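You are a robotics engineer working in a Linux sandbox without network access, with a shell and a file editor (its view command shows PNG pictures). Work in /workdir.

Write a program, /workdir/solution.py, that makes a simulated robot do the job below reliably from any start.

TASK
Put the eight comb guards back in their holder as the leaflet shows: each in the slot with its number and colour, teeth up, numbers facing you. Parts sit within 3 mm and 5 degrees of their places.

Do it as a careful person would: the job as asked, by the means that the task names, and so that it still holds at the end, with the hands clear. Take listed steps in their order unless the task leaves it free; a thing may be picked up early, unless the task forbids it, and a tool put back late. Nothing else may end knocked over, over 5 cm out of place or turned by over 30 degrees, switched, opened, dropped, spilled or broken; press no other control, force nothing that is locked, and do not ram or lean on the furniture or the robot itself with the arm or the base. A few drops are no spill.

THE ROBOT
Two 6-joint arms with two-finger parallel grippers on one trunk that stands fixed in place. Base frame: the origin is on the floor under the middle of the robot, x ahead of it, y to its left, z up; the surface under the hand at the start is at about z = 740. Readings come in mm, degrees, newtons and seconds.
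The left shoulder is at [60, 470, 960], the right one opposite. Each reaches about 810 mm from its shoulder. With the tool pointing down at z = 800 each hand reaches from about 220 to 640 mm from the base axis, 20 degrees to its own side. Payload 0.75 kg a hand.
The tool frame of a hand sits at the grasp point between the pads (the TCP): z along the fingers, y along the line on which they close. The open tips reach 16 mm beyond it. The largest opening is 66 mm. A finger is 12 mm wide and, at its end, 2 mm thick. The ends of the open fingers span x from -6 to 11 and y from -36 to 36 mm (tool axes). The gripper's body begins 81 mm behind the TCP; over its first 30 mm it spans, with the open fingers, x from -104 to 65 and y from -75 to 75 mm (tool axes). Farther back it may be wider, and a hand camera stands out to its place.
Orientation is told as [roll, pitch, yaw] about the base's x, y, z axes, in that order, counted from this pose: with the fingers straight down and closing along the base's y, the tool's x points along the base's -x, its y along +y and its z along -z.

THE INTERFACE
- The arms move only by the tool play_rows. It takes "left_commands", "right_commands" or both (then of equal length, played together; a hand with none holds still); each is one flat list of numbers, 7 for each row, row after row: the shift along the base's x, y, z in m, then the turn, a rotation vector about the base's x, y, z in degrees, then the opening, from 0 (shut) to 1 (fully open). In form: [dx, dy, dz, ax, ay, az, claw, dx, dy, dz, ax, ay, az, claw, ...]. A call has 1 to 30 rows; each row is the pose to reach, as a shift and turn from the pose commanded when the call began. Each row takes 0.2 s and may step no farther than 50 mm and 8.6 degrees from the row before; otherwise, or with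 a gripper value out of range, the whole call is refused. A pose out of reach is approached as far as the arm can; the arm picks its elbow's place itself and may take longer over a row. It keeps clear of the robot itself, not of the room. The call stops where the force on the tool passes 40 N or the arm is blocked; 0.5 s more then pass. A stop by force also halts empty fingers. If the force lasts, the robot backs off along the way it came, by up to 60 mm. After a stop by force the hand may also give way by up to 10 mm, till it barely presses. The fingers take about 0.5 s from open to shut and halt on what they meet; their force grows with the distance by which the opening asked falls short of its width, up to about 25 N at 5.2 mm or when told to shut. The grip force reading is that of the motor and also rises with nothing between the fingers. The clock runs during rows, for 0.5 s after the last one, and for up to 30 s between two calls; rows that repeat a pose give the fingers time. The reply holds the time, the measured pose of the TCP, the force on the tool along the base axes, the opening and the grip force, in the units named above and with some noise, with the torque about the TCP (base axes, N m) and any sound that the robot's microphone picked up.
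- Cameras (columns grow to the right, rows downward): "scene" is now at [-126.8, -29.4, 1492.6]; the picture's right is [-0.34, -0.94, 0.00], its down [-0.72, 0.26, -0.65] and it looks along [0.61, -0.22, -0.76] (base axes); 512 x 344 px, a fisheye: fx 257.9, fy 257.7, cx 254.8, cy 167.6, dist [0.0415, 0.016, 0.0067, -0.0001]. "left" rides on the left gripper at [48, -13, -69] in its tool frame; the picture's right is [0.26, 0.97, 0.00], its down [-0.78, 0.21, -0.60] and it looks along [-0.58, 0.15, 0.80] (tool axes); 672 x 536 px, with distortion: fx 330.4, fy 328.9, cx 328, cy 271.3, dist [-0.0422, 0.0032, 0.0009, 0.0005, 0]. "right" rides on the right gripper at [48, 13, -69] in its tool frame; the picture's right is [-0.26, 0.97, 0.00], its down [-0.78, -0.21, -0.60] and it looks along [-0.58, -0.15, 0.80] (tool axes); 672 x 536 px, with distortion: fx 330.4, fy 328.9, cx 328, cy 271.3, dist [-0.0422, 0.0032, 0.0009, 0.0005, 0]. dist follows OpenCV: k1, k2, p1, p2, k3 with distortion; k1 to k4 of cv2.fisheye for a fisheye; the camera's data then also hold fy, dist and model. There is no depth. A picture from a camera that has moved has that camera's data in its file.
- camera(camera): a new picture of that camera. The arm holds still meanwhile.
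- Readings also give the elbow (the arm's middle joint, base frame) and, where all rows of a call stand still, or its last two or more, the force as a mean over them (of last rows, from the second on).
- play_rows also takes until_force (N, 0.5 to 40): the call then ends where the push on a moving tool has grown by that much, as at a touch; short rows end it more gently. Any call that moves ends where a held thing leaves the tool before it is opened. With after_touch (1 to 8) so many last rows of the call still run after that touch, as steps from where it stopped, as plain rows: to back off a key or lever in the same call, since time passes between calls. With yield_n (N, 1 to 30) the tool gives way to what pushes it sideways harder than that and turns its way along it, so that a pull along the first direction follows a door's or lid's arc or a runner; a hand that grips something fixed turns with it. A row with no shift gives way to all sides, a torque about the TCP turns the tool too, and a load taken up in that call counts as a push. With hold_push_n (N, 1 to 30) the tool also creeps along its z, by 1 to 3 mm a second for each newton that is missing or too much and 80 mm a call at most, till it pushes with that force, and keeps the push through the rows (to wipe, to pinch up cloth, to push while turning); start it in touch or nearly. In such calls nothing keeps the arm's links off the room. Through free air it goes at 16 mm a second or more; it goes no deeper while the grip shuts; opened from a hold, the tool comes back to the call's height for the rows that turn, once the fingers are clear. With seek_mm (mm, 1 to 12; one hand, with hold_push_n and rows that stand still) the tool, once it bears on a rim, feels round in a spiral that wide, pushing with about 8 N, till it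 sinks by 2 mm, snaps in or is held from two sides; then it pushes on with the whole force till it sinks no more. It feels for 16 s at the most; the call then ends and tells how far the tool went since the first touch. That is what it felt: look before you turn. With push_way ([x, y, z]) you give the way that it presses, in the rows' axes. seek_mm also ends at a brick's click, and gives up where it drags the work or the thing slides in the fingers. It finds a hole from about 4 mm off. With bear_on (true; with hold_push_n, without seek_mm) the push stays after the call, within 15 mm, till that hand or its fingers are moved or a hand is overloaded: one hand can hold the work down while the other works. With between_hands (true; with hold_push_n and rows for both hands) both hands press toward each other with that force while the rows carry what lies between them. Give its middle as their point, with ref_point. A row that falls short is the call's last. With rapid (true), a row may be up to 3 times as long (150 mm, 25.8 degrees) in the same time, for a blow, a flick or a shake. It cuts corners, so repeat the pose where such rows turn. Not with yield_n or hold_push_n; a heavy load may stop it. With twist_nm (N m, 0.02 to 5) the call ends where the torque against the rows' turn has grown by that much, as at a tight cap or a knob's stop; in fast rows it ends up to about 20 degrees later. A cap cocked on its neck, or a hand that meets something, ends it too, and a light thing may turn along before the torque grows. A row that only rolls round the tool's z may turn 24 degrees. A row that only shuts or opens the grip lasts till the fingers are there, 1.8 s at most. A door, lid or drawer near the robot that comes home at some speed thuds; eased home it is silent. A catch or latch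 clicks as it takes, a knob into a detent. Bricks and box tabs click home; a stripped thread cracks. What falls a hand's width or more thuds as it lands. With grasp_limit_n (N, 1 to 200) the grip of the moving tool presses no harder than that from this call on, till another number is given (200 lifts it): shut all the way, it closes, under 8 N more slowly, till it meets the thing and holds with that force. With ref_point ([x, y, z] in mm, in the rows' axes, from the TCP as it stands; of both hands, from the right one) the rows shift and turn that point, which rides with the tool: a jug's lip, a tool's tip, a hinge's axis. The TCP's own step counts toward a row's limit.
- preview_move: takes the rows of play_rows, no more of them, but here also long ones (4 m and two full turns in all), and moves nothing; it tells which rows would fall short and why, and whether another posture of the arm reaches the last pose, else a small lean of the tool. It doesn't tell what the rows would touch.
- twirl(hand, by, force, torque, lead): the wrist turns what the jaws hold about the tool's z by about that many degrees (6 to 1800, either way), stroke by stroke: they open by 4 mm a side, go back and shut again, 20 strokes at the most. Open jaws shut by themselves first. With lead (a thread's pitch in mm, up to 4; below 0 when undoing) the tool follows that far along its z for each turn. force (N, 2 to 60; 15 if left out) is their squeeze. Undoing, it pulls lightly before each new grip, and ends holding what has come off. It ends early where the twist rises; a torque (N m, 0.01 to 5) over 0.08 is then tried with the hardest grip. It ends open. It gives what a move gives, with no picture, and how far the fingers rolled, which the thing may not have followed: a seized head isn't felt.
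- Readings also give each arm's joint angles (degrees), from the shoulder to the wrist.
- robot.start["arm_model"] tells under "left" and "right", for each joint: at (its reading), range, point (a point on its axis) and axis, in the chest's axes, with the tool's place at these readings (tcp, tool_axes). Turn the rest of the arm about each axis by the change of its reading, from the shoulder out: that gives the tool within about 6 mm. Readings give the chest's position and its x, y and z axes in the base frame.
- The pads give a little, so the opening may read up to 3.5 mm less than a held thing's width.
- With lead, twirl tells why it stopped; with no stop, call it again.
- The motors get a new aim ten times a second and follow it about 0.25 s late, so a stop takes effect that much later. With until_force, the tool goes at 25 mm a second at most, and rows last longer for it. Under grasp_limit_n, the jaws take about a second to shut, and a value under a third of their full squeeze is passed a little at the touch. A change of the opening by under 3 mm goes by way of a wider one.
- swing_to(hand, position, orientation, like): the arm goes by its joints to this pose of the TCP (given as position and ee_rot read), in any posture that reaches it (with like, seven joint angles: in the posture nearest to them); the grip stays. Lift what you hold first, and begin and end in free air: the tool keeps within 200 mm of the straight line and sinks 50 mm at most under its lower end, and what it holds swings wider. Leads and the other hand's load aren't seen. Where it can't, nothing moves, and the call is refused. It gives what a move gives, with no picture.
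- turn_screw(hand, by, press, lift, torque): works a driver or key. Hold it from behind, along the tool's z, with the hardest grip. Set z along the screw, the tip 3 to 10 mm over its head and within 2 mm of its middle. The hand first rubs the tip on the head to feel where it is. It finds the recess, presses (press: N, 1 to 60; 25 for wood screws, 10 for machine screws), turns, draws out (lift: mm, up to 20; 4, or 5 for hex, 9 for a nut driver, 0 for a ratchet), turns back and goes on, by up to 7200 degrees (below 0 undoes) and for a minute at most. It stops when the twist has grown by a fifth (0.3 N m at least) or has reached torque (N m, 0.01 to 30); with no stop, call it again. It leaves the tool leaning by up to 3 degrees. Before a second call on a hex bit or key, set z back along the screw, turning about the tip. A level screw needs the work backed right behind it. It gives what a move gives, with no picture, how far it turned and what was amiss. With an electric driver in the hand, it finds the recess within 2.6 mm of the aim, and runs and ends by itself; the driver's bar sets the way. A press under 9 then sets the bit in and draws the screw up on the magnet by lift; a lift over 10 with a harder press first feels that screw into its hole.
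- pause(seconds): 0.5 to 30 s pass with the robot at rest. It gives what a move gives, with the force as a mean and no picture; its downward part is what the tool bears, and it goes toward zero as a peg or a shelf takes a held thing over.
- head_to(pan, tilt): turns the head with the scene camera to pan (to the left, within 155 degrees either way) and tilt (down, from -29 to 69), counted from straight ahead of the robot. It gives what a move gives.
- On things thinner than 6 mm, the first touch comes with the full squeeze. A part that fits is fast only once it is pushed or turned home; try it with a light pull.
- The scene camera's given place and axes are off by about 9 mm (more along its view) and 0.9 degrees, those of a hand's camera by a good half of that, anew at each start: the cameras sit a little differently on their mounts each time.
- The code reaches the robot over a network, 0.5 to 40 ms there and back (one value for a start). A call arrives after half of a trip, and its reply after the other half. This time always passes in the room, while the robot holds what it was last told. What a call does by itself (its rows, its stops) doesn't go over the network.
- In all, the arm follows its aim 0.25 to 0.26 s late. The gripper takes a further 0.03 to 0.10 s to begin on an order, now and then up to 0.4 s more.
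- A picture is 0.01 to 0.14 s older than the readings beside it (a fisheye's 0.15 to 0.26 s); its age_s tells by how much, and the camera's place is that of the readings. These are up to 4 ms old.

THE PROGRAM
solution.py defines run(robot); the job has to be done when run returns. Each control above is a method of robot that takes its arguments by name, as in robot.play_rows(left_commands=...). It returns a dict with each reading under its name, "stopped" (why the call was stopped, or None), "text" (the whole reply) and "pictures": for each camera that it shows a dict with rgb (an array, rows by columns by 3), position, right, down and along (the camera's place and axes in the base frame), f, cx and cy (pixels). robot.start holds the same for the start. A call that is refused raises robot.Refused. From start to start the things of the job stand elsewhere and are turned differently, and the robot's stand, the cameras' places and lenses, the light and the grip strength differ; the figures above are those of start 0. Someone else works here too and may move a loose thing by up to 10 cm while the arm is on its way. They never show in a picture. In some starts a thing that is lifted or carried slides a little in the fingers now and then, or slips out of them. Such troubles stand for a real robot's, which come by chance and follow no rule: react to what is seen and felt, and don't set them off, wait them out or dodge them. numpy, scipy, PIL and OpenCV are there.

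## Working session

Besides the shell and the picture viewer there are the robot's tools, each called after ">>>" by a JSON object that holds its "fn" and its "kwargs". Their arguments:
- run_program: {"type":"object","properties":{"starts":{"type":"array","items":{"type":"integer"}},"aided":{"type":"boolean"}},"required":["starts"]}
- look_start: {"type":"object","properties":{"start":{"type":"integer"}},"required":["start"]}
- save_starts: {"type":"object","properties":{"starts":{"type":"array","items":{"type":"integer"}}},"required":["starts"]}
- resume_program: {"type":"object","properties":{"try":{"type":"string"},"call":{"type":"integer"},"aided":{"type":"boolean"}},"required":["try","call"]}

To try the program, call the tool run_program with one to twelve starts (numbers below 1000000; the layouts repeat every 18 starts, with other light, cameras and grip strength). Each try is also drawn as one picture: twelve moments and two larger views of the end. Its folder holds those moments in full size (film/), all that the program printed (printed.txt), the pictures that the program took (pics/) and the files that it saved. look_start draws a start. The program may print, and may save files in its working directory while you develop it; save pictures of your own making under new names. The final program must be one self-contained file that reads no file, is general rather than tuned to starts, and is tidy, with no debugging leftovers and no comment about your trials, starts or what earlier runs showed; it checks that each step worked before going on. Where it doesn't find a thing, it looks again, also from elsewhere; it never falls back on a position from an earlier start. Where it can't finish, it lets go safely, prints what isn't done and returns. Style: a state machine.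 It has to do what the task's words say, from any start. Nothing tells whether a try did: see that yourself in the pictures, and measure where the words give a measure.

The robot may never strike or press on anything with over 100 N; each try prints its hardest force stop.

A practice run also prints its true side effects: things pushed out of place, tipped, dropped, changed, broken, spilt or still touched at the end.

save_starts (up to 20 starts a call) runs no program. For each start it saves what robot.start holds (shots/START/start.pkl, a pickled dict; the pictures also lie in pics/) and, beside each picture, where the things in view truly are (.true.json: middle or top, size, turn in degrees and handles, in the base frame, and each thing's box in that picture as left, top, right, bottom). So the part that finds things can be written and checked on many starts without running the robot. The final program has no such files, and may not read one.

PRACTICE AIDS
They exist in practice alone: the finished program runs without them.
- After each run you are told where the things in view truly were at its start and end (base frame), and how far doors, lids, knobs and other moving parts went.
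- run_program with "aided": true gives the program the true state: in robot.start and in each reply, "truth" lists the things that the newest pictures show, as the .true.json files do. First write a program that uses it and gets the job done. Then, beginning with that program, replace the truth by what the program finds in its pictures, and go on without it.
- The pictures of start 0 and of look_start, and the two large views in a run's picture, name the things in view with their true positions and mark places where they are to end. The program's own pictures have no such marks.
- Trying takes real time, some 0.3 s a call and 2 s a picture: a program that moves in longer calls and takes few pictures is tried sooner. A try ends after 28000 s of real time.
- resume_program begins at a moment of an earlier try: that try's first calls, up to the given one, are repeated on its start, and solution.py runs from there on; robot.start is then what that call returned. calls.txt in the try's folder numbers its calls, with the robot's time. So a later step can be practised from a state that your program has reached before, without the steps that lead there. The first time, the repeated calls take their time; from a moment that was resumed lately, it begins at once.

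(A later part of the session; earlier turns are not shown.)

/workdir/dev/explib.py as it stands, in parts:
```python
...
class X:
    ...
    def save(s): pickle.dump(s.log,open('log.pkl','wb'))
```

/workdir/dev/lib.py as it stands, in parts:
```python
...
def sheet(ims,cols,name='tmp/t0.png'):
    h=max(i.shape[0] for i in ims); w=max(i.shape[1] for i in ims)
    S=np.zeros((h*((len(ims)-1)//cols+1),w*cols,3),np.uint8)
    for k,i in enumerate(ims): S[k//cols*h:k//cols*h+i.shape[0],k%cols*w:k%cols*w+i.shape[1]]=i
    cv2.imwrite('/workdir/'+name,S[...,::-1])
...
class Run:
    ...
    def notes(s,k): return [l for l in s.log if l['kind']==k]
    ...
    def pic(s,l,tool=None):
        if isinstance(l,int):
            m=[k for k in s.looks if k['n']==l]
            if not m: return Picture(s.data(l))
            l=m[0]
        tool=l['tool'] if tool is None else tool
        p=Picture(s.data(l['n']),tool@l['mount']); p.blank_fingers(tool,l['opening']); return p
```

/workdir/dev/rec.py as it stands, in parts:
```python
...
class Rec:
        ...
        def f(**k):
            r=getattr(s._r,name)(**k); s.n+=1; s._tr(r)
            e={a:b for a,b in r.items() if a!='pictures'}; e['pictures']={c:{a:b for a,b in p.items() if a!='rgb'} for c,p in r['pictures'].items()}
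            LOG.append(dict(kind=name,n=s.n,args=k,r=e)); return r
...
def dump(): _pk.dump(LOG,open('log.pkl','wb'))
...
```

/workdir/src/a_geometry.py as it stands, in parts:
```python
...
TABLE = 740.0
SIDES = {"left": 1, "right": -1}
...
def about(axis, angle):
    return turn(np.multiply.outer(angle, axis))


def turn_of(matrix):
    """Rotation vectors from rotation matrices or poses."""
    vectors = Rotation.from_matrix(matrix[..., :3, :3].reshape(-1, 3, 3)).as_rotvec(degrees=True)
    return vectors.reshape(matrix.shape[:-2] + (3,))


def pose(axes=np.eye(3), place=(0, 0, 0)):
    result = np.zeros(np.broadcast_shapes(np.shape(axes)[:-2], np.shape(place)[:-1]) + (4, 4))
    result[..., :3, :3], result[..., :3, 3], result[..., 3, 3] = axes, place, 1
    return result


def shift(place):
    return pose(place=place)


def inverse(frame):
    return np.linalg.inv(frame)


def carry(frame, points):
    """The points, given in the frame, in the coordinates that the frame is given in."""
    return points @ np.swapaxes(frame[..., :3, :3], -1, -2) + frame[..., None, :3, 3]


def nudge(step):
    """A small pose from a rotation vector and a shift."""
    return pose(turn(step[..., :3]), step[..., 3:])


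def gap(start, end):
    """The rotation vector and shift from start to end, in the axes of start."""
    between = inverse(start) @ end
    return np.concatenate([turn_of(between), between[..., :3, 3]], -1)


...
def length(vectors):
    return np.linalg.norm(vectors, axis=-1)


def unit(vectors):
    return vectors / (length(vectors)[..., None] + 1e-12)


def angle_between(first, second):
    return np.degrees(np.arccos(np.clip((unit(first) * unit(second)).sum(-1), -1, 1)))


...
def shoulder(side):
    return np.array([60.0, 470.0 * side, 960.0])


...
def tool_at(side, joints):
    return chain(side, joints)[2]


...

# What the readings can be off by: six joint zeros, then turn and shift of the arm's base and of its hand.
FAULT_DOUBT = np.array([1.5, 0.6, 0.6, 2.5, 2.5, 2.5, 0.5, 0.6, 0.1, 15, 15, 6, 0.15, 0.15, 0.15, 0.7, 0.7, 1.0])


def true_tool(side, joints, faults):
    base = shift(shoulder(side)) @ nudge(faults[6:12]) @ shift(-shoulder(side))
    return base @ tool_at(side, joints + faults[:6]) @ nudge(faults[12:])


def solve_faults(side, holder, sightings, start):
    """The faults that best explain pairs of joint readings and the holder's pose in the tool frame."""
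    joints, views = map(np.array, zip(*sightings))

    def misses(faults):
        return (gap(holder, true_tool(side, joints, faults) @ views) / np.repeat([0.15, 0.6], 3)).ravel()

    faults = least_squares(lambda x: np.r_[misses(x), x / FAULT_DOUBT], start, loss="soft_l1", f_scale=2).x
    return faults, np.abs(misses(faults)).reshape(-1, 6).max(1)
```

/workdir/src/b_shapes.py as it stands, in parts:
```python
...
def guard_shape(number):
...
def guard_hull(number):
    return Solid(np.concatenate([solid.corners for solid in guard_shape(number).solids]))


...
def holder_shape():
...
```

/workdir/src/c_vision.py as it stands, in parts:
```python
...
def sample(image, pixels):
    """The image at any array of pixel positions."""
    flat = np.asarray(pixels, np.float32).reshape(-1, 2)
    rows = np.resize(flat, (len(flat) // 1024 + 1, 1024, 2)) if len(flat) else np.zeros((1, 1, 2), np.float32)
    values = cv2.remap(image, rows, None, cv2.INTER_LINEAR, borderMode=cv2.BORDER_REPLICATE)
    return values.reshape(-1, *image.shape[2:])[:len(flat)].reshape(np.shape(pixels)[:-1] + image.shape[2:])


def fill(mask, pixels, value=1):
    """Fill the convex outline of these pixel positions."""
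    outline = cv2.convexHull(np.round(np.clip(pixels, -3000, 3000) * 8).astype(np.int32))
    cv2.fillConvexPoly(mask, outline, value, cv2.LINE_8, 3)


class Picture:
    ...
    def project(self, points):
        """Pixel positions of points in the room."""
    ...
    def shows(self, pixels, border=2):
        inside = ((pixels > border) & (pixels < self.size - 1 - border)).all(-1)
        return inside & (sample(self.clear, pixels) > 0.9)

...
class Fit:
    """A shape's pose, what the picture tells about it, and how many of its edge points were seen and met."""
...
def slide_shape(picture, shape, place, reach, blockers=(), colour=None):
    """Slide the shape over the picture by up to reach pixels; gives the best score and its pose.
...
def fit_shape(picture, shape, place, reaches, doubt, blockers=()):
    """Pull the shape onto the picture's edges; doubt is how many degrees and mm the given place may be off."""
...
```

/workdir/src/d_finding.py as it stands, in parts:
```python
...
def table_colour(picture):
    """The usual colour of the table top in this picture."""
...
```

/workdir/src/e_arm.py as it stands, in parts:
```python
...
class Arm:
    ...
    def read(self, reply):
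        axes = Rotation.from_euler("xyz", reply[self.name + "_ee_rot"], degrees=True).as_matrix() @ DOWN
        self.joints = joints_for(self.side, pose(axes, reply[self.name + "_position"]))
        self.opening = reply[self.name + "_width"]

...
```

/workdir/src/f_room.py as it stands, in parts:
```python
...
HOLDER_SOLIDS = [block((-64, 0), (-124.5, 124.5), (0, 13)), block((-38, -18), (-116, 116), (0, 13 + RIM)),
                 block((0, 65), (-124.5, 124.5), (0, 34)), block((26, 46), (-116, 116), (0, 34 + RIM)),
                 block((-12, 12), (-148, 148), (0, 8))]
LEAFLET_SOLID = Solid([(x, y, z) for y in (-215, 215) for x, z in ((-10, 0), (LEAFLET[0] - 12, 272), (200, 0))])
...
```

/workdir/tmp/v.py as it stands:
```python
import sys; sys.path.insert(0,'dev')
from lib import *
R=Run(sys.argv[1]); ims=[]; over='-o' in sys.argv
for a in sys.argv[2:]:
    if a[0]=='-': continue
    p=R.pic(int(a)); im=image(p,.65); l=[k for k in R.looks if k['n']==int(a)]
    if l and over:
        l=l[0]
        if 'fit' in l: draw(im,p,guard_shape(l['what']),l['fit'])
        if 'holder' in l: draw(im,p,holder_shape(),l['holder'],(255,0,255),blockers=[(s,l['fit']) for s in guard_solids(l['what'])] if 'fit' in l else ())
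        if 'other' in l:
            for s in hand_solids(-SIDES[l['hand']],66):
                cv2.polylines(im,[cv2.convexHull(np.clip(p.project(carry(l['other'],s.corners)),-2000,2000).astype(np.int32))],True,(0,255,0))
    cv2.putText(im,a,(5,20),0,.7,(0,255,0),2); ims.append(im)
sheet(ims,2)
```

>>> {"fn": "run_program", "kwargs": {"starts": [4,10,11,12,13,14,15,16,17], "aided": true}}

```text
start 4: the program ran to its end; ended at 195 s after 75 calls; force stops 0; side effects: none; picture: runs/013_start4/film.png
truly, at the start (base frame, mm): yellow comb guard middle [463.0, -299.0, 766.0], turned 144.0 degrees; teal comb guard middle [384.0, -147.0, 767.0], turned 40.0 degrees; pink comb guard middle [434.0, 38.0, 768.0], turned 27.0 degrees; green comb guard middle [587.0, 138.0, 769.0], turned -89.0 degrees; orange comb guard middle [440.0, 169.0, 770.0], turned 34.0 degrees; blue comb guard middle [541.0, -482.0, 771.0], turned 124.0 degrees; red comb guard middle [449.0, 102.0, 772.0], turned 149.0 degrees; white comb guard middle [492.0, -353.0, 773.0], turned 168.0 degrees
truly, at the end (base frame, mm): yellow comb guard middle [463.0, -299.0, 766.0], turned 144.0 degrees; teal comb guard middle [384.0, -147.0, 767.0], turned 40.0 degrees; pink comb guard middle [434.0, 38.0, 768.0], turned 27.0 degrees; green comb guard middle [587.0, 138.0, 769.0], turned -89.0 degrees; orange comb guard middle [440.0, 169.0, 770.0], turned 34.0 degrees; blue comb guard middle [541.0, -482.0, 771.0], turned 124.0 degrees; red comb guard middle [449.0, 102.0, 772.0], turned 149.0 degrees; white comb guard middle [492.0, -353.0, 773.0], turned 168.0 degrees
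left [0.71 0.86 0.76 0.56 2.19 1.13 1.3 ]
right [0.66 0.47 0.8  0.71 1.43 1.83 0.95]

start 10: the program ran to its end; ended at 205 s after 75 calls; force stops 0; side effects: none; picture: runs/013_start10/film.png
truly, at the start (base frame, mm): yellow comb guard middle [502.0, -281.0, 766.0], turned -92.0 degrees; teal comb guard middle [666.0, 267.0, 767.0], turned 138.0 degrees; pink comb guard middle [427.0, -408.0, 768.0], turned -81.0 degrees; green comb guard middle [657.0, 146.0, 769.0], turned -102.0 degrees; orange comb guard middle [321.0, 108.0, 770.0], turned 168.0 degrees; blue comb guard middle [531.0, -384.0, 771.0], turned -178.0 degrees; red comb guard middle [400.0, -18.0, 772.0], turned 156.0 degrees; white comb guard middle [530.0, -199.0, 773.0], turned 133.0 degrees
truly, at the end (base frame, mm): yellow comb guard middle [502.0, -281.0, 766.0], turned -92.0 degrees; teal comb guard middle [666.0, 267.0, 767.0], turned 138.0 degrees; pink comb guard middle [427.0, -408.0, 768.0], turned -81.0 degrees; green comb guard middle [657.0, 146.0, 769.0], turned -102.0 degrees; orange comb guard middle [321.0, 108.0, 770.0], turned 168.0 degrees; blue comb guard middle [531.0, -384.0, 771.0], turned -178.0 degrees; red comb guard middle [400.0, -18.0, 772.0], turned 156.0 degrees; white comb guard middle [530.0, -199.0, 773.0], turned 133.0 degrees
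left [0.7  0.52 0.75 0.47 0.81 0.43 0.48]
right [0.95 0.29 4.01 0.61 0.82 0.83 1.36]

start 11: the program ran to its end; ended at 181 s after 70 calls; force stops 0; side effects: none; picture: runs/013_start11/film.png
truly, at the start (base frame, mm): yellow comb guard middle [563.0, -171.0, 766.0], turned 53.0 degrees; teal comb guard middle [337.0, 31.0, 767.0], turned 100.0 degrees; pink comb guard middle [505.0, -258.0, 768.0], turned -71.0 degrees; green comb guard middle [435.0, 170.0, 769.0], turned -77.0 degrees; orange comb guard middle [420.0, 371.0, 770.0], turned -125.0 degrees; blue comb guard middle [457.0, -358.0, 771.0], turned 112.0 degrees; red comb guard middle [632.0, 74.0, 772.0], turned -100.0 degrees; white comb guard middle [459.0, -179.0, 773.0], turned 64.0 degrees
truly, at the end (base frame, mm): yellow comb guard middle [563.0, -171.0, 766.0], turned 53.0 degrees; teal comb guard middle [337.0, 31.0, 767.0], turned 100.0 degrees; pink comb guard middle [505.0, -258.0, 768.0], turned -71.0 degrees; green comb guard middle [435.0, 170.0, 769.0], turned -77.0 degrees; orange comb guard middle [420.0, 371.0, 770.0], turned -125.0 degrees; blue comb guard middle [457.0, -358.0, 771.0], turned 112.0 degrees; red comb guard middle [632.0, 74.0, 772.0], turned -100.0 degrees; white comb guard middle [459.0, -179.0, 773.0], turned 64.0 degrees
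left [1.09 0.62 2.4  1.29 4.93]
right [0.93 0.59 1.21 1.14 0.3  0.59 1.74]

start 12: the program ran to its end; ended at 206 s after 74 calls; force stops 0; side effects: none; picture: runs/013_start12/film.png
truly, at the start (base frame, mm): yellow comb guard middle [452.0, -345.0, 766.0], turned 69.0 degrees; teal comb guard middle [655.0, 50.0, 767.0], turned 65.0 degrees; pink comb guard middle [399.0, 61.0, 768.0], turned 95.0 degrees; green comb guard middle [407.0, 248.0, 769.0], turned -101.0 degrees; orange comb guard middle [428.0, 414.0, 770.0], turned 120.0 degrees; blue comb guard middle [581.0, -163.0, 771.0], turned 70.0 degrees; red comb guard middle [345.0, 126.0, 772.0], turned -43.0 degrees; white comb guard middle [345.0, 5.0, 773.0], turned 39.0 degrees
truly, at the end (base frame, mm): yellow comb guard middle [452.0, -345.0, 766.0], turned 69.0 degrees; teal comb guard middle [655.0, 50.0, 767.0], turned 65.0 degrees; pink comb guard middle [399.0, 61.0, 768.0], turned 95.0 degrees; green comb guard middle [407.0, 248.0, 769.0], turned -101.0 degrees; orange comb guard middle [428.0, 414.0, 770.0], turned 120.0 degrees; blue comb guard middle [581.0, -163.0, 771.0], turned 70.0 degrees; red comb guard middle [345.0, 126.0, 772.0], turned -43.0 degrees; white comb guard middle [345.0, 5.0, 773.0], turned 39.0 degrees
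left [0.78 0.72 0.61 0.79 0.55 0.25 0.63]
right [0.43 0.45 0.59 1.31 0.32 0.85 4.53]

start 13: the program ran to its end; ended at 188 s after 71 calls; force stops 0; side effects: none; picture: runs/013_start13/film.png
truly, at the start (base frame, mm): yellow comb guard middle [533.0, -332.0, 766.0], turned -178.0 degrees; teal comb guard middle [626.0, 202.0, 767.0], turned -135.0 degrees; pink comb guard middle [432.0, -57.0, 768.0], turned 128.0 degrees; green comb guard middle [375.0, 39.0, 769.0], turned -40.0 degrees; orange comb guard middle [540.0, 396.0, 770.0], turned 85.0 degrees; blue comb guard middle [644.0, 79.0, 771.0], turned -177.0 degrees; red comb guard middle [320.0, 312.0, 772.0], turned -3.0 degrees; white comb guard middle [277.0, -172.0, 773.0], turned 116.0 degrees; comb guard leaflet middle [789.0, 113.0, 873.0], turned -92.0 degrees
truly, at the end (base frame, mm): yellow comb guard middle [533.0, -332.0, 766.0], turned -178.0 degrees; teal comb guard middle [626.0, 202.0, 767.0], turned -135.0 degrees; pink comb guard middle [432.0, -57.0, 768.0], turned 128.0 degrees; green comb guard middle [375.0, 39.0, 769.0], turned -40.0 degrees; orange comb guard middle [540.0, 396.0, 770.0], turned 85.0 degrees; blue comb guard middle [644.0, 79.0, 771.0], turned -177.0 degrees; red comb guard middle [320.0, 312.0, 772.0], turned -3.0 degrees; white comb guard middle [277.0, -172.0, 773.0], turned 116.0 degrees
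left [1.25 0.99 0.41 0.63]
right [0.08]

start 14: the program ran to its end; ended at 203 s after 74 calls; force stops 0; side effects: none; picture: runs/013_start14/film.png
truly, at the start (base frame, mm): yellow comb guard middle [461.0, -230.0, 766.0], turned 31.0 degrees; teal comb guard middle [682.0, 360.0, 767.0], turned -90.0 degrees; pink comb guard middle [622.0, -333.0, 768.0], turned -177.0 degrees; green comb guard middle [373.0, 373.0, 769.0], turned 171.0 degrees; orange comb guard middle [645.0, 237.0, 770.0], turned 55.0 degrees; blue comb guard middle [340.0, 42.0, 771.0], turned 62.0 degrees; red comb guard middle [339.0, 159.0, 772.0], turned -166.0 degrees; white comb guard middle [380.0, -212.0, 773.0], turned 154.0 degrees
truly, at the end (base frame, mm): yellow comb guard middle [461.0, -230.0, 766.0], turned 31.0 degrees; teal comb guard middle [682.0, 360.0, 767.0], turned -90.0 degrees; pink comb guard middle [622.0, -333.0, 768.0], turned -177.0 degrees; green comb guard middle [373.0, 373.0, 769.0], turned 171.0 degrees; orange comb guard middle [645.0, 237.0, 770.0], turned 55.0 degrees; blue comb guard middle [340.0, 42.0, 771.0], turned 62.0 degrees; red comb guard middle [339.0, 159.0, 772.0], turned -166.0 degrees; white comb guard middle [380.0, -212.0, 773.0], turned 154.0 degrees
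left [0.44 1.07 0.9  0.98 1.61 1.39 0.65]
right [0.62 0.56 0.93 0.87 0.69 0.71 0.96]

start 15: the program ran to its end; ended at 211 s after 75 calls; force stops 0; side effects: none; picture: runs/013_start15/film.png
truly, at the start (base frame, mm): yellow comb guard middle [406.0, -120.0, 766.0], turned -78.0 degrees; teal comb guard middle [517.0, 312.0, 767.0], turned 68.0 degrees; pink comb guard middle [510.0, -170.0, 768.0], turned -130.0 degrees; green comb guard middle [522.0, 429.0, 769.0], turned 53.0 degrees; orange comb guard middle [385.0, 53.0, 770.0], turned 119.0 degrees; blue comb guard middle [414.0, -191.0, 771.0], turned -27.0 degrees; red comb guard middle [419.0, -16.0, 772.0], turned 74.0 degrees; white comb guard middle [455.0, -387.0, 773.0], turned 164.0 degrees
truly, at the end (base frame, mm): yellow comb guard middle [406.0, -120.0, 766.0], turned -78.0 degrees; teal comb guard middle [517.0, 312.0, 767.0], turned 68.0 degrees; pink comb guard middle [510.0, -170.0, 768.0], turned -130.0 degrees; green comb guard middle [522.0, 429.0, 769.0], turned 53.0 degrees; orange comb guard middle [385.0, 53.0, 770.0], turned 119.0 degrees; blue comb guard middle [414.0, -191.0, 771.0], turned -27.0 degrees; red comb guard middle [419.0, -16.0, 772.0], turned 74.0 degrees; white comb guard middle [455.0, -387.0, 773.0], turned 164.0 degrees
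left [1.05 0.41 0.43 0.84 2.54 0.65 0.91]
right [1.02 0.9  1.71 0.7  0.68 0.87 1.69]

start 16: the program ran to its end; ended at 196 s after 73 calls; force stops 0; side effects: none; picture: runs/013_start16/film.png
truly, at the start (base frame, mm): yellow comb guard middle [538.0, -291.0, 766.0], turned -37.0 degrees; teal comb guard middle [583.0, 500.0, 767.0], turned 84.0 degrees; pink comb guard middle [412.0, -221.0, 768.0], turned -103.0 degrees; green comb guard middle [586.0, 368.0, 769.0], turned -145.0 degrees; orange comb guard middle [389.0, 336.0, 770.0], turned 157.0 degrees; blue comb guard middle [546.0, -125.0, 771.0], turned 16.0 degrees; red comb guard middle [348.0, 63.0, 772.0], turned 1.0 degrees; white comb guard middle [422.0, -149.0, 773.0], turned 148.0 degrees
truly, at the end (base frame, mm): yellow comb guard middle [538.0, -291.0, 766.0], turned -37.0 degrees; teal comb guard middle [583.0, 500.0, 767.0], turned 84.0 degrees; pink comb guard middle [412.0, -221.0, 768.0], turned -103.0 degrees; green comb guard middle [586.0, 368.0, 769.0], turned -145.0 degrees; orange comb guard middle [389.0, 336.0, 770.0], turned 157.0 degrees; blue comb guard middle [546.0, -125.0, 771.0], turned 16.0 degrees; red comb guard middle [348.0, 63.0, 772.0], turned 1.0 degrees; white comb guard middle [422.0, -149.0, 773.0], turned 148.0 degrees
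left [0.55 0.28 0.82 0.8  0.78 0.54]
right [0.37 0.63 0.79 0.39 0.47 0.39 0.45]

start 17: the program ran to its end; ended at 185 s after 71 calls; force stops 0; side effects: none; picture: runs/013_start17/film.png
truly, at the start (base frame, mm): yellow comb guard middle [543.0, -187.0, 766.0], turned -14.0 degrees; teal comb guard middle [379.0, -74.0, 767.0], turned -148.0 degrees; pink comb guard middle [462.0, -283.0, 768.0], turned -106.0 degrees; green comb guard middle [645.0, 193.0, 769.0], turned -153.0 degrees; orange comb guard middle [438.0, 37.0, 770.0], turned 75.0 degrees; blue comb guard middle [328.0, -13.0, 771.0], turned 123.0 degrees; red comb guard middle [686.0, 343.0, 772.0], turned -139.0 degrees; white comb guard middle [448.0, -103.0, 773.0], turned 89.0 degrees
truly, at the end (base frame, mm): yellow comb guard middle [543.0, -187.0, 766.0], turned -14.0 degrees; teal comb guard middle [379.0, -74.0, 767.0], turned -148.0 degrees; pink comb guard middle [462.0, -283.0, 768.0], turned -106.0 degrees; green comb guard middle [645.0, 193.0, 769.0], turned -153.0 degrees; orange comb guard middle [438.0, 37.0, 770.0], turned 75.0 degrees; blue comb guard middle [328.0, -13.0, 771.0], turned 123.0 degrees; red comb guard middle [686.0, 343.0, 772.0], turned -139.0 degrees; white comb guard middle [448.0, -103.0, 773.0], turned 89.0 degrees
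left [1.17 0.86 0.4  0.83 0.82 2.6  0.93]
right [0.69 0.31 1.28 0.27 0.25 0.46 2.15]
```

```bash
cd /workdir; python3 - <<'E'
import sys; sys.path.insert(0,'/workdir/dev')
from lib import *
for st in (13,11):
    R=Run(f'013_start{st}'); H=R.notes('fix')[0]['H']
    for l in R.looks:
        if 'share' in l and (st==13 or l['hand']=='left'): print(st,l['n'],l['hand'],round(l['share'],2),gap(H,l['holder']))
E
python3 tmp/v.py 013_start13 -o 14 18 46 50
```

```text
13 12 left 0.37 [  0.34   0.23   0.51 -32.73 -46.52  -2.09]
13 14 left 0.17 [-1.6  -0.71 -4.62  0.3  -9.86  9.57]
13 16 left 0.42 [ -1.57   0.71  -1.6  -38.47 -12.68   9.52]
13 19 left 0.73 [ -1.07  -0.21  -0.16 -30.25 -16.03  10.56]
13 23 left 0.7 [ 0.94 -0.37  0.99  4.24  3.43  0.23]
13 27 left 0.57 [-0.29 -0.23 -0.22  0.05  0.75 -0.77]
13 30 left 0.76 [-0.31  0.21 -0.24 -1.86 -0.72 -1.54]
13 49 right 0.17 [ 12.7    0.27  -0.38 -15.59  32.33  62.96]
13 52 right 0.27 [  5.97   2.88   3.43 -34.15  59.3   -5.97]
13 55 right 0.18 [ -3.97  -0.12  -4.95  -4.69 -12.9  -27.34]
13 57 right 0.36 [ -2.52   1.45  -3.01 -30.05 -11.25  -5.65]
13 59 right 0.16 [ -3.76   5.23  -5.13 -12.5  -41.43 -33.51]
13 61 right 0.39 [ -1.18   2.55  -3.44 -31.97  -6.26  -0.35]
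13 63 right 0.73 [  1.62   1.4   -2.64 -36.98  -6.98   3.49]
11 13 left 0.35 [-2.49 -2.83 -7.59 34.09 -9.5  22.13]
11 16 left 0.43 [  0.6    2.21  -4.07  -4.45   2.95 -10.2 ]
11 18 left 0.82 [ 3.49  0.74 -1.62 18.51  7.42 -6.98]
11 21 left 0.8 [ 0.86  1.72 -0.77 -9.95  2.64 -9.21]
11 25 left 0.62 [ 0.03 -0.28  0.31 -1.21 -0.96  1.22]
11 28 left 0.82 [-0.13 -0.29 -0.13  2.08 -0.18  0.76]
11 30 left 0.53 [ 0.55  0.97 -0.59  0.45  0.31  0.01]Traceback (most recent call last):
  File "/workdir/tmp/v.py", line 6, in <module>
    p=R.pic(int(a)); im=image(p,.65); l=[k for k in R.looks if k['n']==int(a)]
  File "/workdir/dev/lib.py", line 42, in pic
    if not m: return Picture(s.data(l))
                             ~~~~~~^^^
  File "/workdir/dev/lib.py", line 38, in data
    c=s.calls[n]['args']['camera']; d=dict(s.calls[n]['r']['pictures'][c]); d['rgb']=cv2.imread(s.files[n])[...,::-1]; return d
      ~~~~~~~~~~~~~~~~~~^^^^^^^^^^
KeyError: 'camera'
```

```bash
cd /workdir; python3 - <<'E'
s=open('src/a_geometry.py').read()
s=s[:s.index("# What the readings can be off by")]+'''# What the readings can be off by: six joint zeros, then turn and shift of the arm's base and of its hand.
FAULT_DOUBT = np.array([1.0, 0.6, 0.6, 2.5, 2.5, 2.5, 0.5, 0.6, 0.1, 5, 4, 6, 0.15, 0.15, 0.15, 0.7, 0.7, 1.0])


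def true_tool(side, joints, faults):
    base = shift(shoulder(side)) @ nudge(faults[6:12]) @ shift(-shoulder(side))
    return base @ tool_at(side, joints + faults[:6]) @ nudge(faults[12:])


def solve_faults(holder, sightings):
    """The holder's pose, each side's faults and the worst miss of each sighting.

    A sighting is a side, its joint readings and the holder's pose in the tool frame.
    """
    sides, joints, views = map(np.array, zip(*sightings))
    doubt = np.r_[3, 40, 40, FAULT_DOUBT, FAULT_DOUBT]

    def unpack(x):
        return holder @ pose(about(Z, x[0]), (x[1], x[2], 0)), dict(zip(SIDES.values(), x[3:].reshape(2, -1)))

    def misses(x):
        place, faults = unpack(x)
        tools = np.zeros_like(views)
        for side in set(sides):
            tools[sides == side] = true_tool(side, joints[sides == side], faults[side])
        return gap(place, tools @ views) / np.repeat([0.15, 0.6], 3)

    x = np.zeros(len(doubt))
    for loss in ("linear", "soft_l1"):
        x = least_squares(lambda x: np.r_[misses(x).ravel(), x / doubt], x, loss=loss, f_scale=2, ftol=1e-4).x
    return *unpack(x), np.abs(misses(x)).max(1)

'''
open('src/a_geometry.py','w').write(s)
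s=open('src/d_finding.py').read()
s+='''
def sight_holder(picture, expected):
    """The holder in a hand's picture, where it may be some centimetres and degrees from the expected pose."""
    wood = table_colour(picture)
    dark = None if wood is None else np.clip(2 - 5 * picture.light[..., 0] / wood[0], 0, 1) * picture.clear
    shape, ray = holder_shape(), unit(expected[:3, 3] - picture.camera[:3, 3])
    tries = [slide_shape(picture, shape, shift(farther * ray) @ expected @ pose(about(Z, yaw)), 110, colour=dark)
             for farther in (-40, -20, 0, 20, 40) for yaw in (-5, 0, 5)]
    fits = []
    for _, place in sorted(tries, key=lambda found: -found[0])[:3]:
        place = fit_shape(picture, shape, place, (24, 16, 10, 6), (6, 30)).pose
        place = slide_shape(picture, shape, place, 15, colour=dark)[1]
        fits.append(fit_shape(picture, shape, place, (8, 6, 4, 3, 2, 2), (4, 15)))
        if fits[-1].share > 0.65:
            break
    return max(fits, key=lambda fit: fit.share)

'''
open('src/d_finding.py','w').write(s)
E
cat > tmp/c1.py <<'E'
import sys; sys.path.insert(0,'dev')
from lib import *
out={}
runs=[f'010_start{s}' for s in (0,1,3,8)]+[f'012_start{s}' for s in (2,5,6,7,9)]+[f'013_start{s}' for s in (4,10,11,12,13,14,15,16,17)]
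for d in runs[int(sys.argv[1])::2]:
    R=Run(d); H=H0=R.notes('fix')[0]['H']; S=[]; F={1:np.zeros(18),-1:np.zeros(18)}; sh=[]; t=time.time()
    for l in R.looks:
        if 'share' in l or l.get('what')=='holder':
            s=SIDES[l['hand']]; tool=true_tool(s,l['joints'],F[s]); f=sight_holder(R.pic(l,tool),H); sh.append(f.share)
            if f.share>.45: S.append((s,l['joints'],inverse(tool)@f.pose)); H,F,m=solve_faults(H,S)
    print(d,H[:2,3].round(),turn_of(H)[2].round(1),(H0-H)[:2,3].round(),np.array(sh),m.max().round(1),round(time.time()-t))
    out[d]=(H,F)
pickle.dump(out,open(f'tmp/c1_{sys.argv[1]}.pkl','wb'))
E
export OMP_NUM_THREADS=1 OPENBLAS_NUM_THREADS=1; python3 tmp/c1.py 0 > tmp/o0 & python3 tmp/c1.py 1 > tmp/o1; wait; cat tmp/o0 tmp/o1
```

```text
010_start0 [550.  33.] 0.4 [0. 3.] [0.62 0.75 0.76 0.8  0.75 0.81 0.62 0.8  0.78 0.83 0.72 0.82 0.81 0.76 0.8  0.69 0.7  0.76 0.86 0.76] 1.8 19
010_start3 [556.  35.] 0.6 [-10. -16.] [0.74 0.73 0.55 0.73 0.49 0.8  0.62 0.79 0.59 0.71 0.67 0.73 0.49 0.55 0.71 0.6  0.74 0.63 0.66 0.5 ] 3.1 24
012_start2 [552.  33.] 0.3 [-7. 22.] [0.65 0.52 0.75 0.7  0.62 0.58 0.74 0.78 0.76 0.78 0.58 0.82 0.73 0.5 ] 3.0 13
012_start6 [554.  24.] -0.3 [-0. 14.] [0.69 0.56 0.78 0.81 0.74 0.6  0.79 0.72 0.69 0.66 0.72 0.71 0.65 0.43] 1.1 10
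012_start9 [549. -20.] 0.2 [39. -9.] [0.63 0.51 0.72 0.67 0.59 0.57 0.75 0.78 0.8  0.81 0.59 0.86 0.76 0.5 ] 3.7 12
013_start10 [606. -14.] 0.5 [-3.  2.] [0.72 0.7  0.69 0.83 0.81 0.78 0.63 0.69 0.68 0.54 0.8  0.8  0.67 0.7 ] 4.0 10
013_start12 [554.  24.] -0.3 [-10.  18.] [0.67 0.55 0.73 0.77 0.71 0.59 0.75 0.79 0.73 0.76 0.75 0.8  0.82 0.53] 4.5 11
013_start14 [550.  37.] 0.7 [ 14. -13.] [0.68 0.74 0.54 0.7  0.64 0.71 0.58 0.7  0.52 0.7  0.57 0.66 0.71 0.65] 1.6 11
013_start16 [552.  33.] 0.3 [2. 6.] [0.52 0.69 0.72 0.75 0.74 0.67 0.65 0.81 0.63 0.77 0.76 0.76 0.83 0.73] 0.9 11
010_start1 [554.  24.] -0.7 [-6.  7.] [0.77 0.79 0.75 0.68 0.56 0.78 0.79 0.72 0.77 0.62 0.8  0.7  0.73 0.67 0.57 0.75 0.75 0.75 0.76 0.56] 1.3 19
010_start8 [ 559. -167.] 0.2 [-8. -8.] [0.77 0.63 0.78 0.78 0.8  0.81 0.82 0.74 0.76 0.65 0.62 0.58 0.68 0.63 0.63 0.62 0.65 0.67 0.67 0.7 ] 1.4 22
012_start5 [548.  28.] -0.4 [-10. -13.] [0.69 0.54 0.82 0.76 0.66 0.61 0.79 0.76 0.7  0.8  0.56 0.8  0.74 0.54] 4.7 12
012_start7 [555.  37.] 0.8 [ 1. -9.] [0.61 0.52 0.73 0.69 0.58 0.48 0.72 0.71 0.66 0.61 0.62 0.7  0.65 0.42] 2.3 12
013_start4 [550. -70.] 0.0 [16. 11.] [0.81 0.77 0.81 0.79 0.58 0.67 0.59 0.73 0.79 0.78 0.6  0.68 0.55 0.75] 2.5 11
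013_start11 [563.  31.] 0.1 [-33.   1.] [0.67 0.68 0.82 0.8  0.62 0.82 0.53 0.79 0.84 0.74 0.77 0.8  0.81 0.55] 5.2 11
013_start13 [552.  29.] -0.2 [34. 14.] [0.7  0.82 0.48 0.73 0.7  0.56 0.76 0.6  0.78 0.76 0.74 0.78 0.77 0.73] 1.7 11
013_start15 [551.  28.] -0.2 [-8. -9.] [0.67 0.63 0.79 0.76 0.63 0.66 0.79 0.74 0.79 0.59 0.83 0.84 0.77 0.59] 2.6 11
013_start17 [555.  34.] 0.3 [-17.  -3.] [0.62 0.54 0.75 0.75 0.75 0.6  0.67 0.75 0.78 0.71 0.75 0.74 0.76 0.49] 2.7 12
```

```bash
cd /workdir; cat >> dev/lib.py <<'E'
def caldata():
    D={}
    for k in (0,1): D.update(pickle.load(open(f'/workdir/tmp/c1_{k}.pkl','rb')))
    return D
E
cat > tmp/c2.py <<'E'
import sys; sys.path.insert(0,'dev')
from lib import *
out={}
for d,(H,F) in list(caldata().items())[int(sys.argv[1])::2]:
    R=Run(d); G=R.notes('guards')[0]['G']; fx=R.notes('fix')[0]; V=[]; wood={}
    pics=[(l['n'],l['hand'],R.pic(l,true_tool(SIDES[l['hand']],l['joints'],F[SIDES[l['hand']]]))) for l in R.looks[2:] if 'what' in l or 'share' in l]
    sc=R.pic(fx['n']); sc.camera=H@inverse(fx['H'])@sc.camera; pics.append((fx['n'],'scene',sc)); L=H@inverse(fx['H'])@fx['L']
    for h in ('left','right','scene'): wood[h]=np.median([w for w in (table_colour(p) for _,c,p in pics if c==h) if w is not None],0)
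    for k,c,p in pics:
        B=[(s,H) for s in HOLDER_SOLIDS]
        for n,g in G.items():
            ctr=g[:3,3]+30*Z; dist=length(ctr-p.camera[:3,3]); px=p.project(ctr)
            if angle_between(ctr-p.camera[:3,3],p.camera[:3,2])>55 or not p.shows(px[None],15)[0] or (dist>450 and c!='scene'): continue
            Bn=B+[(guard_hull(m),G[m]) for m in G if m!=n]
            s,M=slide_shape(p,guard_shape(n),g,4 if c=='scene' else int(3500/dist),Bn)
            f=fit_shape(p,guard_shape(n),M,(4,3,2),(1,3),Bn) if c!='scene' else Fit(M,0,1,1)
            V.append(dict(k=k,cam=c,n=n,pose=f.pose,share=f.share,seen=f.seen,dist=dist,camera=p.camera))
    out[d]=dict(V=V,wood=wood,H=H,L=L,G=G,F=F)
    print(d,len(V),sum(v['share']>.6 for v in V),wood)
pickle.dump(out,open(f'tmp/c2_{sys.argv[1]}.pkl','wb'))
E
export OMP_NUM_THREADS=1 OPENBLAS_NUM_THREADS=1; python3 tmp/c2.py 0 > tmp/o0 & python3 tmp/c2.py 1 > tmp/o1; wait; cat tmp/o0 tmp/o1 | sed 's/array//g; s/, dtype=float32//g'
cat >> dev/lib.py <<'E'
def viewdata():
    D={}
    for k in (0,1): D.update(pickle.load(open(f'/workdir/tmp/c2_{k}.pkl','rb')))
    return D
def calpic(R,k,camera):
    l=[a for a in R.looks if a['n']==k]
    if l: return R.pic(l[0],camera@inverse(l[0]['mount']))
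    p=R.pic(k); p.camera=camera; return p
E
cat > tmp/c3.py <<'E'
import sys; sys.path.insert(0,'dev')
from lib import *
rng=np.random.default_rng(0); PX=[]
for d,D in viewdata().items():
    R=Run(d)
    for k in sorted({v['k'] for v in D['V']}):
        vs=[v for v in D['V'] if v['k']==k]; p=calpic(R,k,vs[0]['camera']); c=vs[0]['cam']; rel=p.light/D['wood'][c]
        for v in vs:
            if v['share']<.6: continue
            m=np.zeros(p.clear.shape,np.uint8); hide=m.copy()
            for s in guard_shape(v['n']).solids: fill(m,p.project(carry(v['pose'],s.corners)))
            if v['pose'][0,3]>D['H'][0,3]-60 and abs(v['pose'][1,3]-D['H'][1,3])<190: continue
            m=cv2.erode(m,np.ones((3,3),np.uint8))&(p.clear>.5); px=rel[m>0]
            if len(px): PX.append(np.c_[px[rng.integers(len(px),size=150)],np.full(150,v['n']),np.full(150,c=='scene')])
        pts=np.c_[rng.uniform(230,780,1500),rng.uniform(-520,450,1500),np.full(1500,TABLE)]; pts=pts[angle_between(pts-p.camera[:3,3],p.camera[:3,2])<58]
        m=p.clear.copy()
        for s,f in [(guard_hull(n),g) for n,g in D['G'].items()]+[(s,D['H']) for s in HOLDER_SOLIDS]+[(LEAFLET_SOLID,D['L'])]:
            if angle_between(f[:3,3]-p.camera[:3,3],p.camera[:3,2])<100: fill(m,p.project(carry(f,s.corners)),0)
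        p.clear=cv2.erode(m,np.ones((15,15),np.uint8)); px=p.project(pts); px=sample(rel,px[p.shows(px)])
        PX.append(np.c_[px,np.full(len(px),8),np.full(len(px),c=='scene')])
PX=np.concatenate(PX); np.save('tmp/px.npy',PX); print(np.bincount(PX[:,3].astype(int)))
cols=[(220,200,0),(0,160,160),(255,120,200),(0,170,0),(255,120,0),(40,60,255),(230,0,0),(130,130,130),(0,0,0)]
ims=[]
for sc in (0,1):
  for mode in (0,1):
    im=np.full((500,660,3),255,np.uint8); Q=PX[PX[:,4]==sc]; Q=Q[rng.permutation(len(Q))[:60000]]; l=np.log(Q[:,:3]+.01)
    u=330+(l[:,0]-l[:,1])*130 if mode==0 else 300+(l[:,2]-l[:,1])*110; v=280-(l[:,2]-l[:,1])*100 if mode==0 else 150-l[:,1]*90
    im[np.clip(v,0,499).astype(int),np.clip(u,0,659).astype(int)]=np.array(cols)[Q[:,3].astype(int)]; ims.append(im)
sheet(ims,2)
E
python3 tmp/c3.py
```

```text
010_start0 64 58 {'left': ([0.42, 0.23, 0.09]), 'right': ([0.28, 0.15, 0.06]), 'scene': ([0.33, 0.19, 0.08])}
012_start2 51 40 {'left': ([0.23, 0.15, 0.08]), 'right': ([0.2 , 0.14, 0.08]), 'scene': ([0.32, 0.2 , 0.1 ])}
012_start9 50 44 {'left': ([0.31, 0.19, 0.07]), 'right': ([0.27, 0.18, 0.08]), 'scene': ([0.31, 0.19, 0.07])}
013_start12 62 51 {'left': ([0.26, 0.15, 0.05]), 'right': ([0.27, 0.18, 0.08]), 'scene': ([0.27, 0.16, 0.06])}
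013_start16 43 34 {'left': ([0.22, 0.13, 0.05]), 'right': ([0.2 , 0.13, 0.06]), 'scene': ([0.26, 0.16, 0.08])}
010_start8 107 66 {'left': ([0.38, 0.24, 0.11]), 'right': ([0.33, 0.22, 0.09]), 'scene': ([0.38, 0.27, 0.12])}
012_start7 70 40 {'left': ([0.36, 0.2 , 0.08]), 'right': ([0.2 , 0.12, 0.05]), 'scene': ([0.35, 0.19, 0.07])}
013_start11 53 27 {'left': ([0.29, 0.17, 0.07]), 'right': ([0.28, 0.18, 0.08]), 'scene': ([0.28, 0.19, 0.09])}
013_start15 64 61 {'left': ([0.41, 0.25, 0.11]), 'right': ([0.37, 0.24, 0.11]), 'scene': ([0.38, 0.22, 0.1 ])}
010_start3 110 73 {'left': ([0.27, 0.16, 0.06]), 'right': ([0.31, 0.17, 0.06]), 'scene': ([0.31, 0.2 , 0.08])}
012_start6 56 40 {'left': ([0.35, 0.22, 0.09]), 'right': ([0.31, 0.19, 0.07]), 'scene': ([0.24, 0.14, 0.06])}
013_start10 42 33 {'left': ([0.35, 0.2 , 0.1 ]), 'right': ([0.26, 0.16, 0.09]), 'scene': ([0.43, 0.28, 0.16])}
013_start14 38 25 {'left': ([0.19, 0.11, 0.05]), 'right': ([0.17, 0.1 , 0.04]), 'scene': ([0.25, 0.15, 0.07])}
010_start1 108 79 {'left': ([0.26, 0.14, 0.05]), 'right': ([0.25, 0.13, 0.05]), 'scene': ([0.39, 0.16, 0.05])}
012_start5 71 67 {'left': ([0.56, 0.35, 0.16]), 'right': ([0.33, 0.2 , 0.08]), 'scene': ([0.43, 0.29, 0.14])}
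013_start4 64 64 {'left': ([0.19, 0.12, 0.06]), 'right': ([0.28, 0.18, 0.09]), 'scene': ([0.32, 0.23, 0.12])}
013_start13 53 49 {'left': ([0.24, 0.14, 0.07]), 'right': ([0.26, 0.15, 0.08]), 'scene': ([0.28, 0.19, 0.1 ])}
013_start17 65 43 {'left': ([0.16, 0.1 , 0.05]), 'right': ([0.17, 0.11, 0.05]), 'scene': ([0.3, 0.2, 0.1])}
[ 12150  18150  14700  12450  13050  10350  17400  15450 130878]
```

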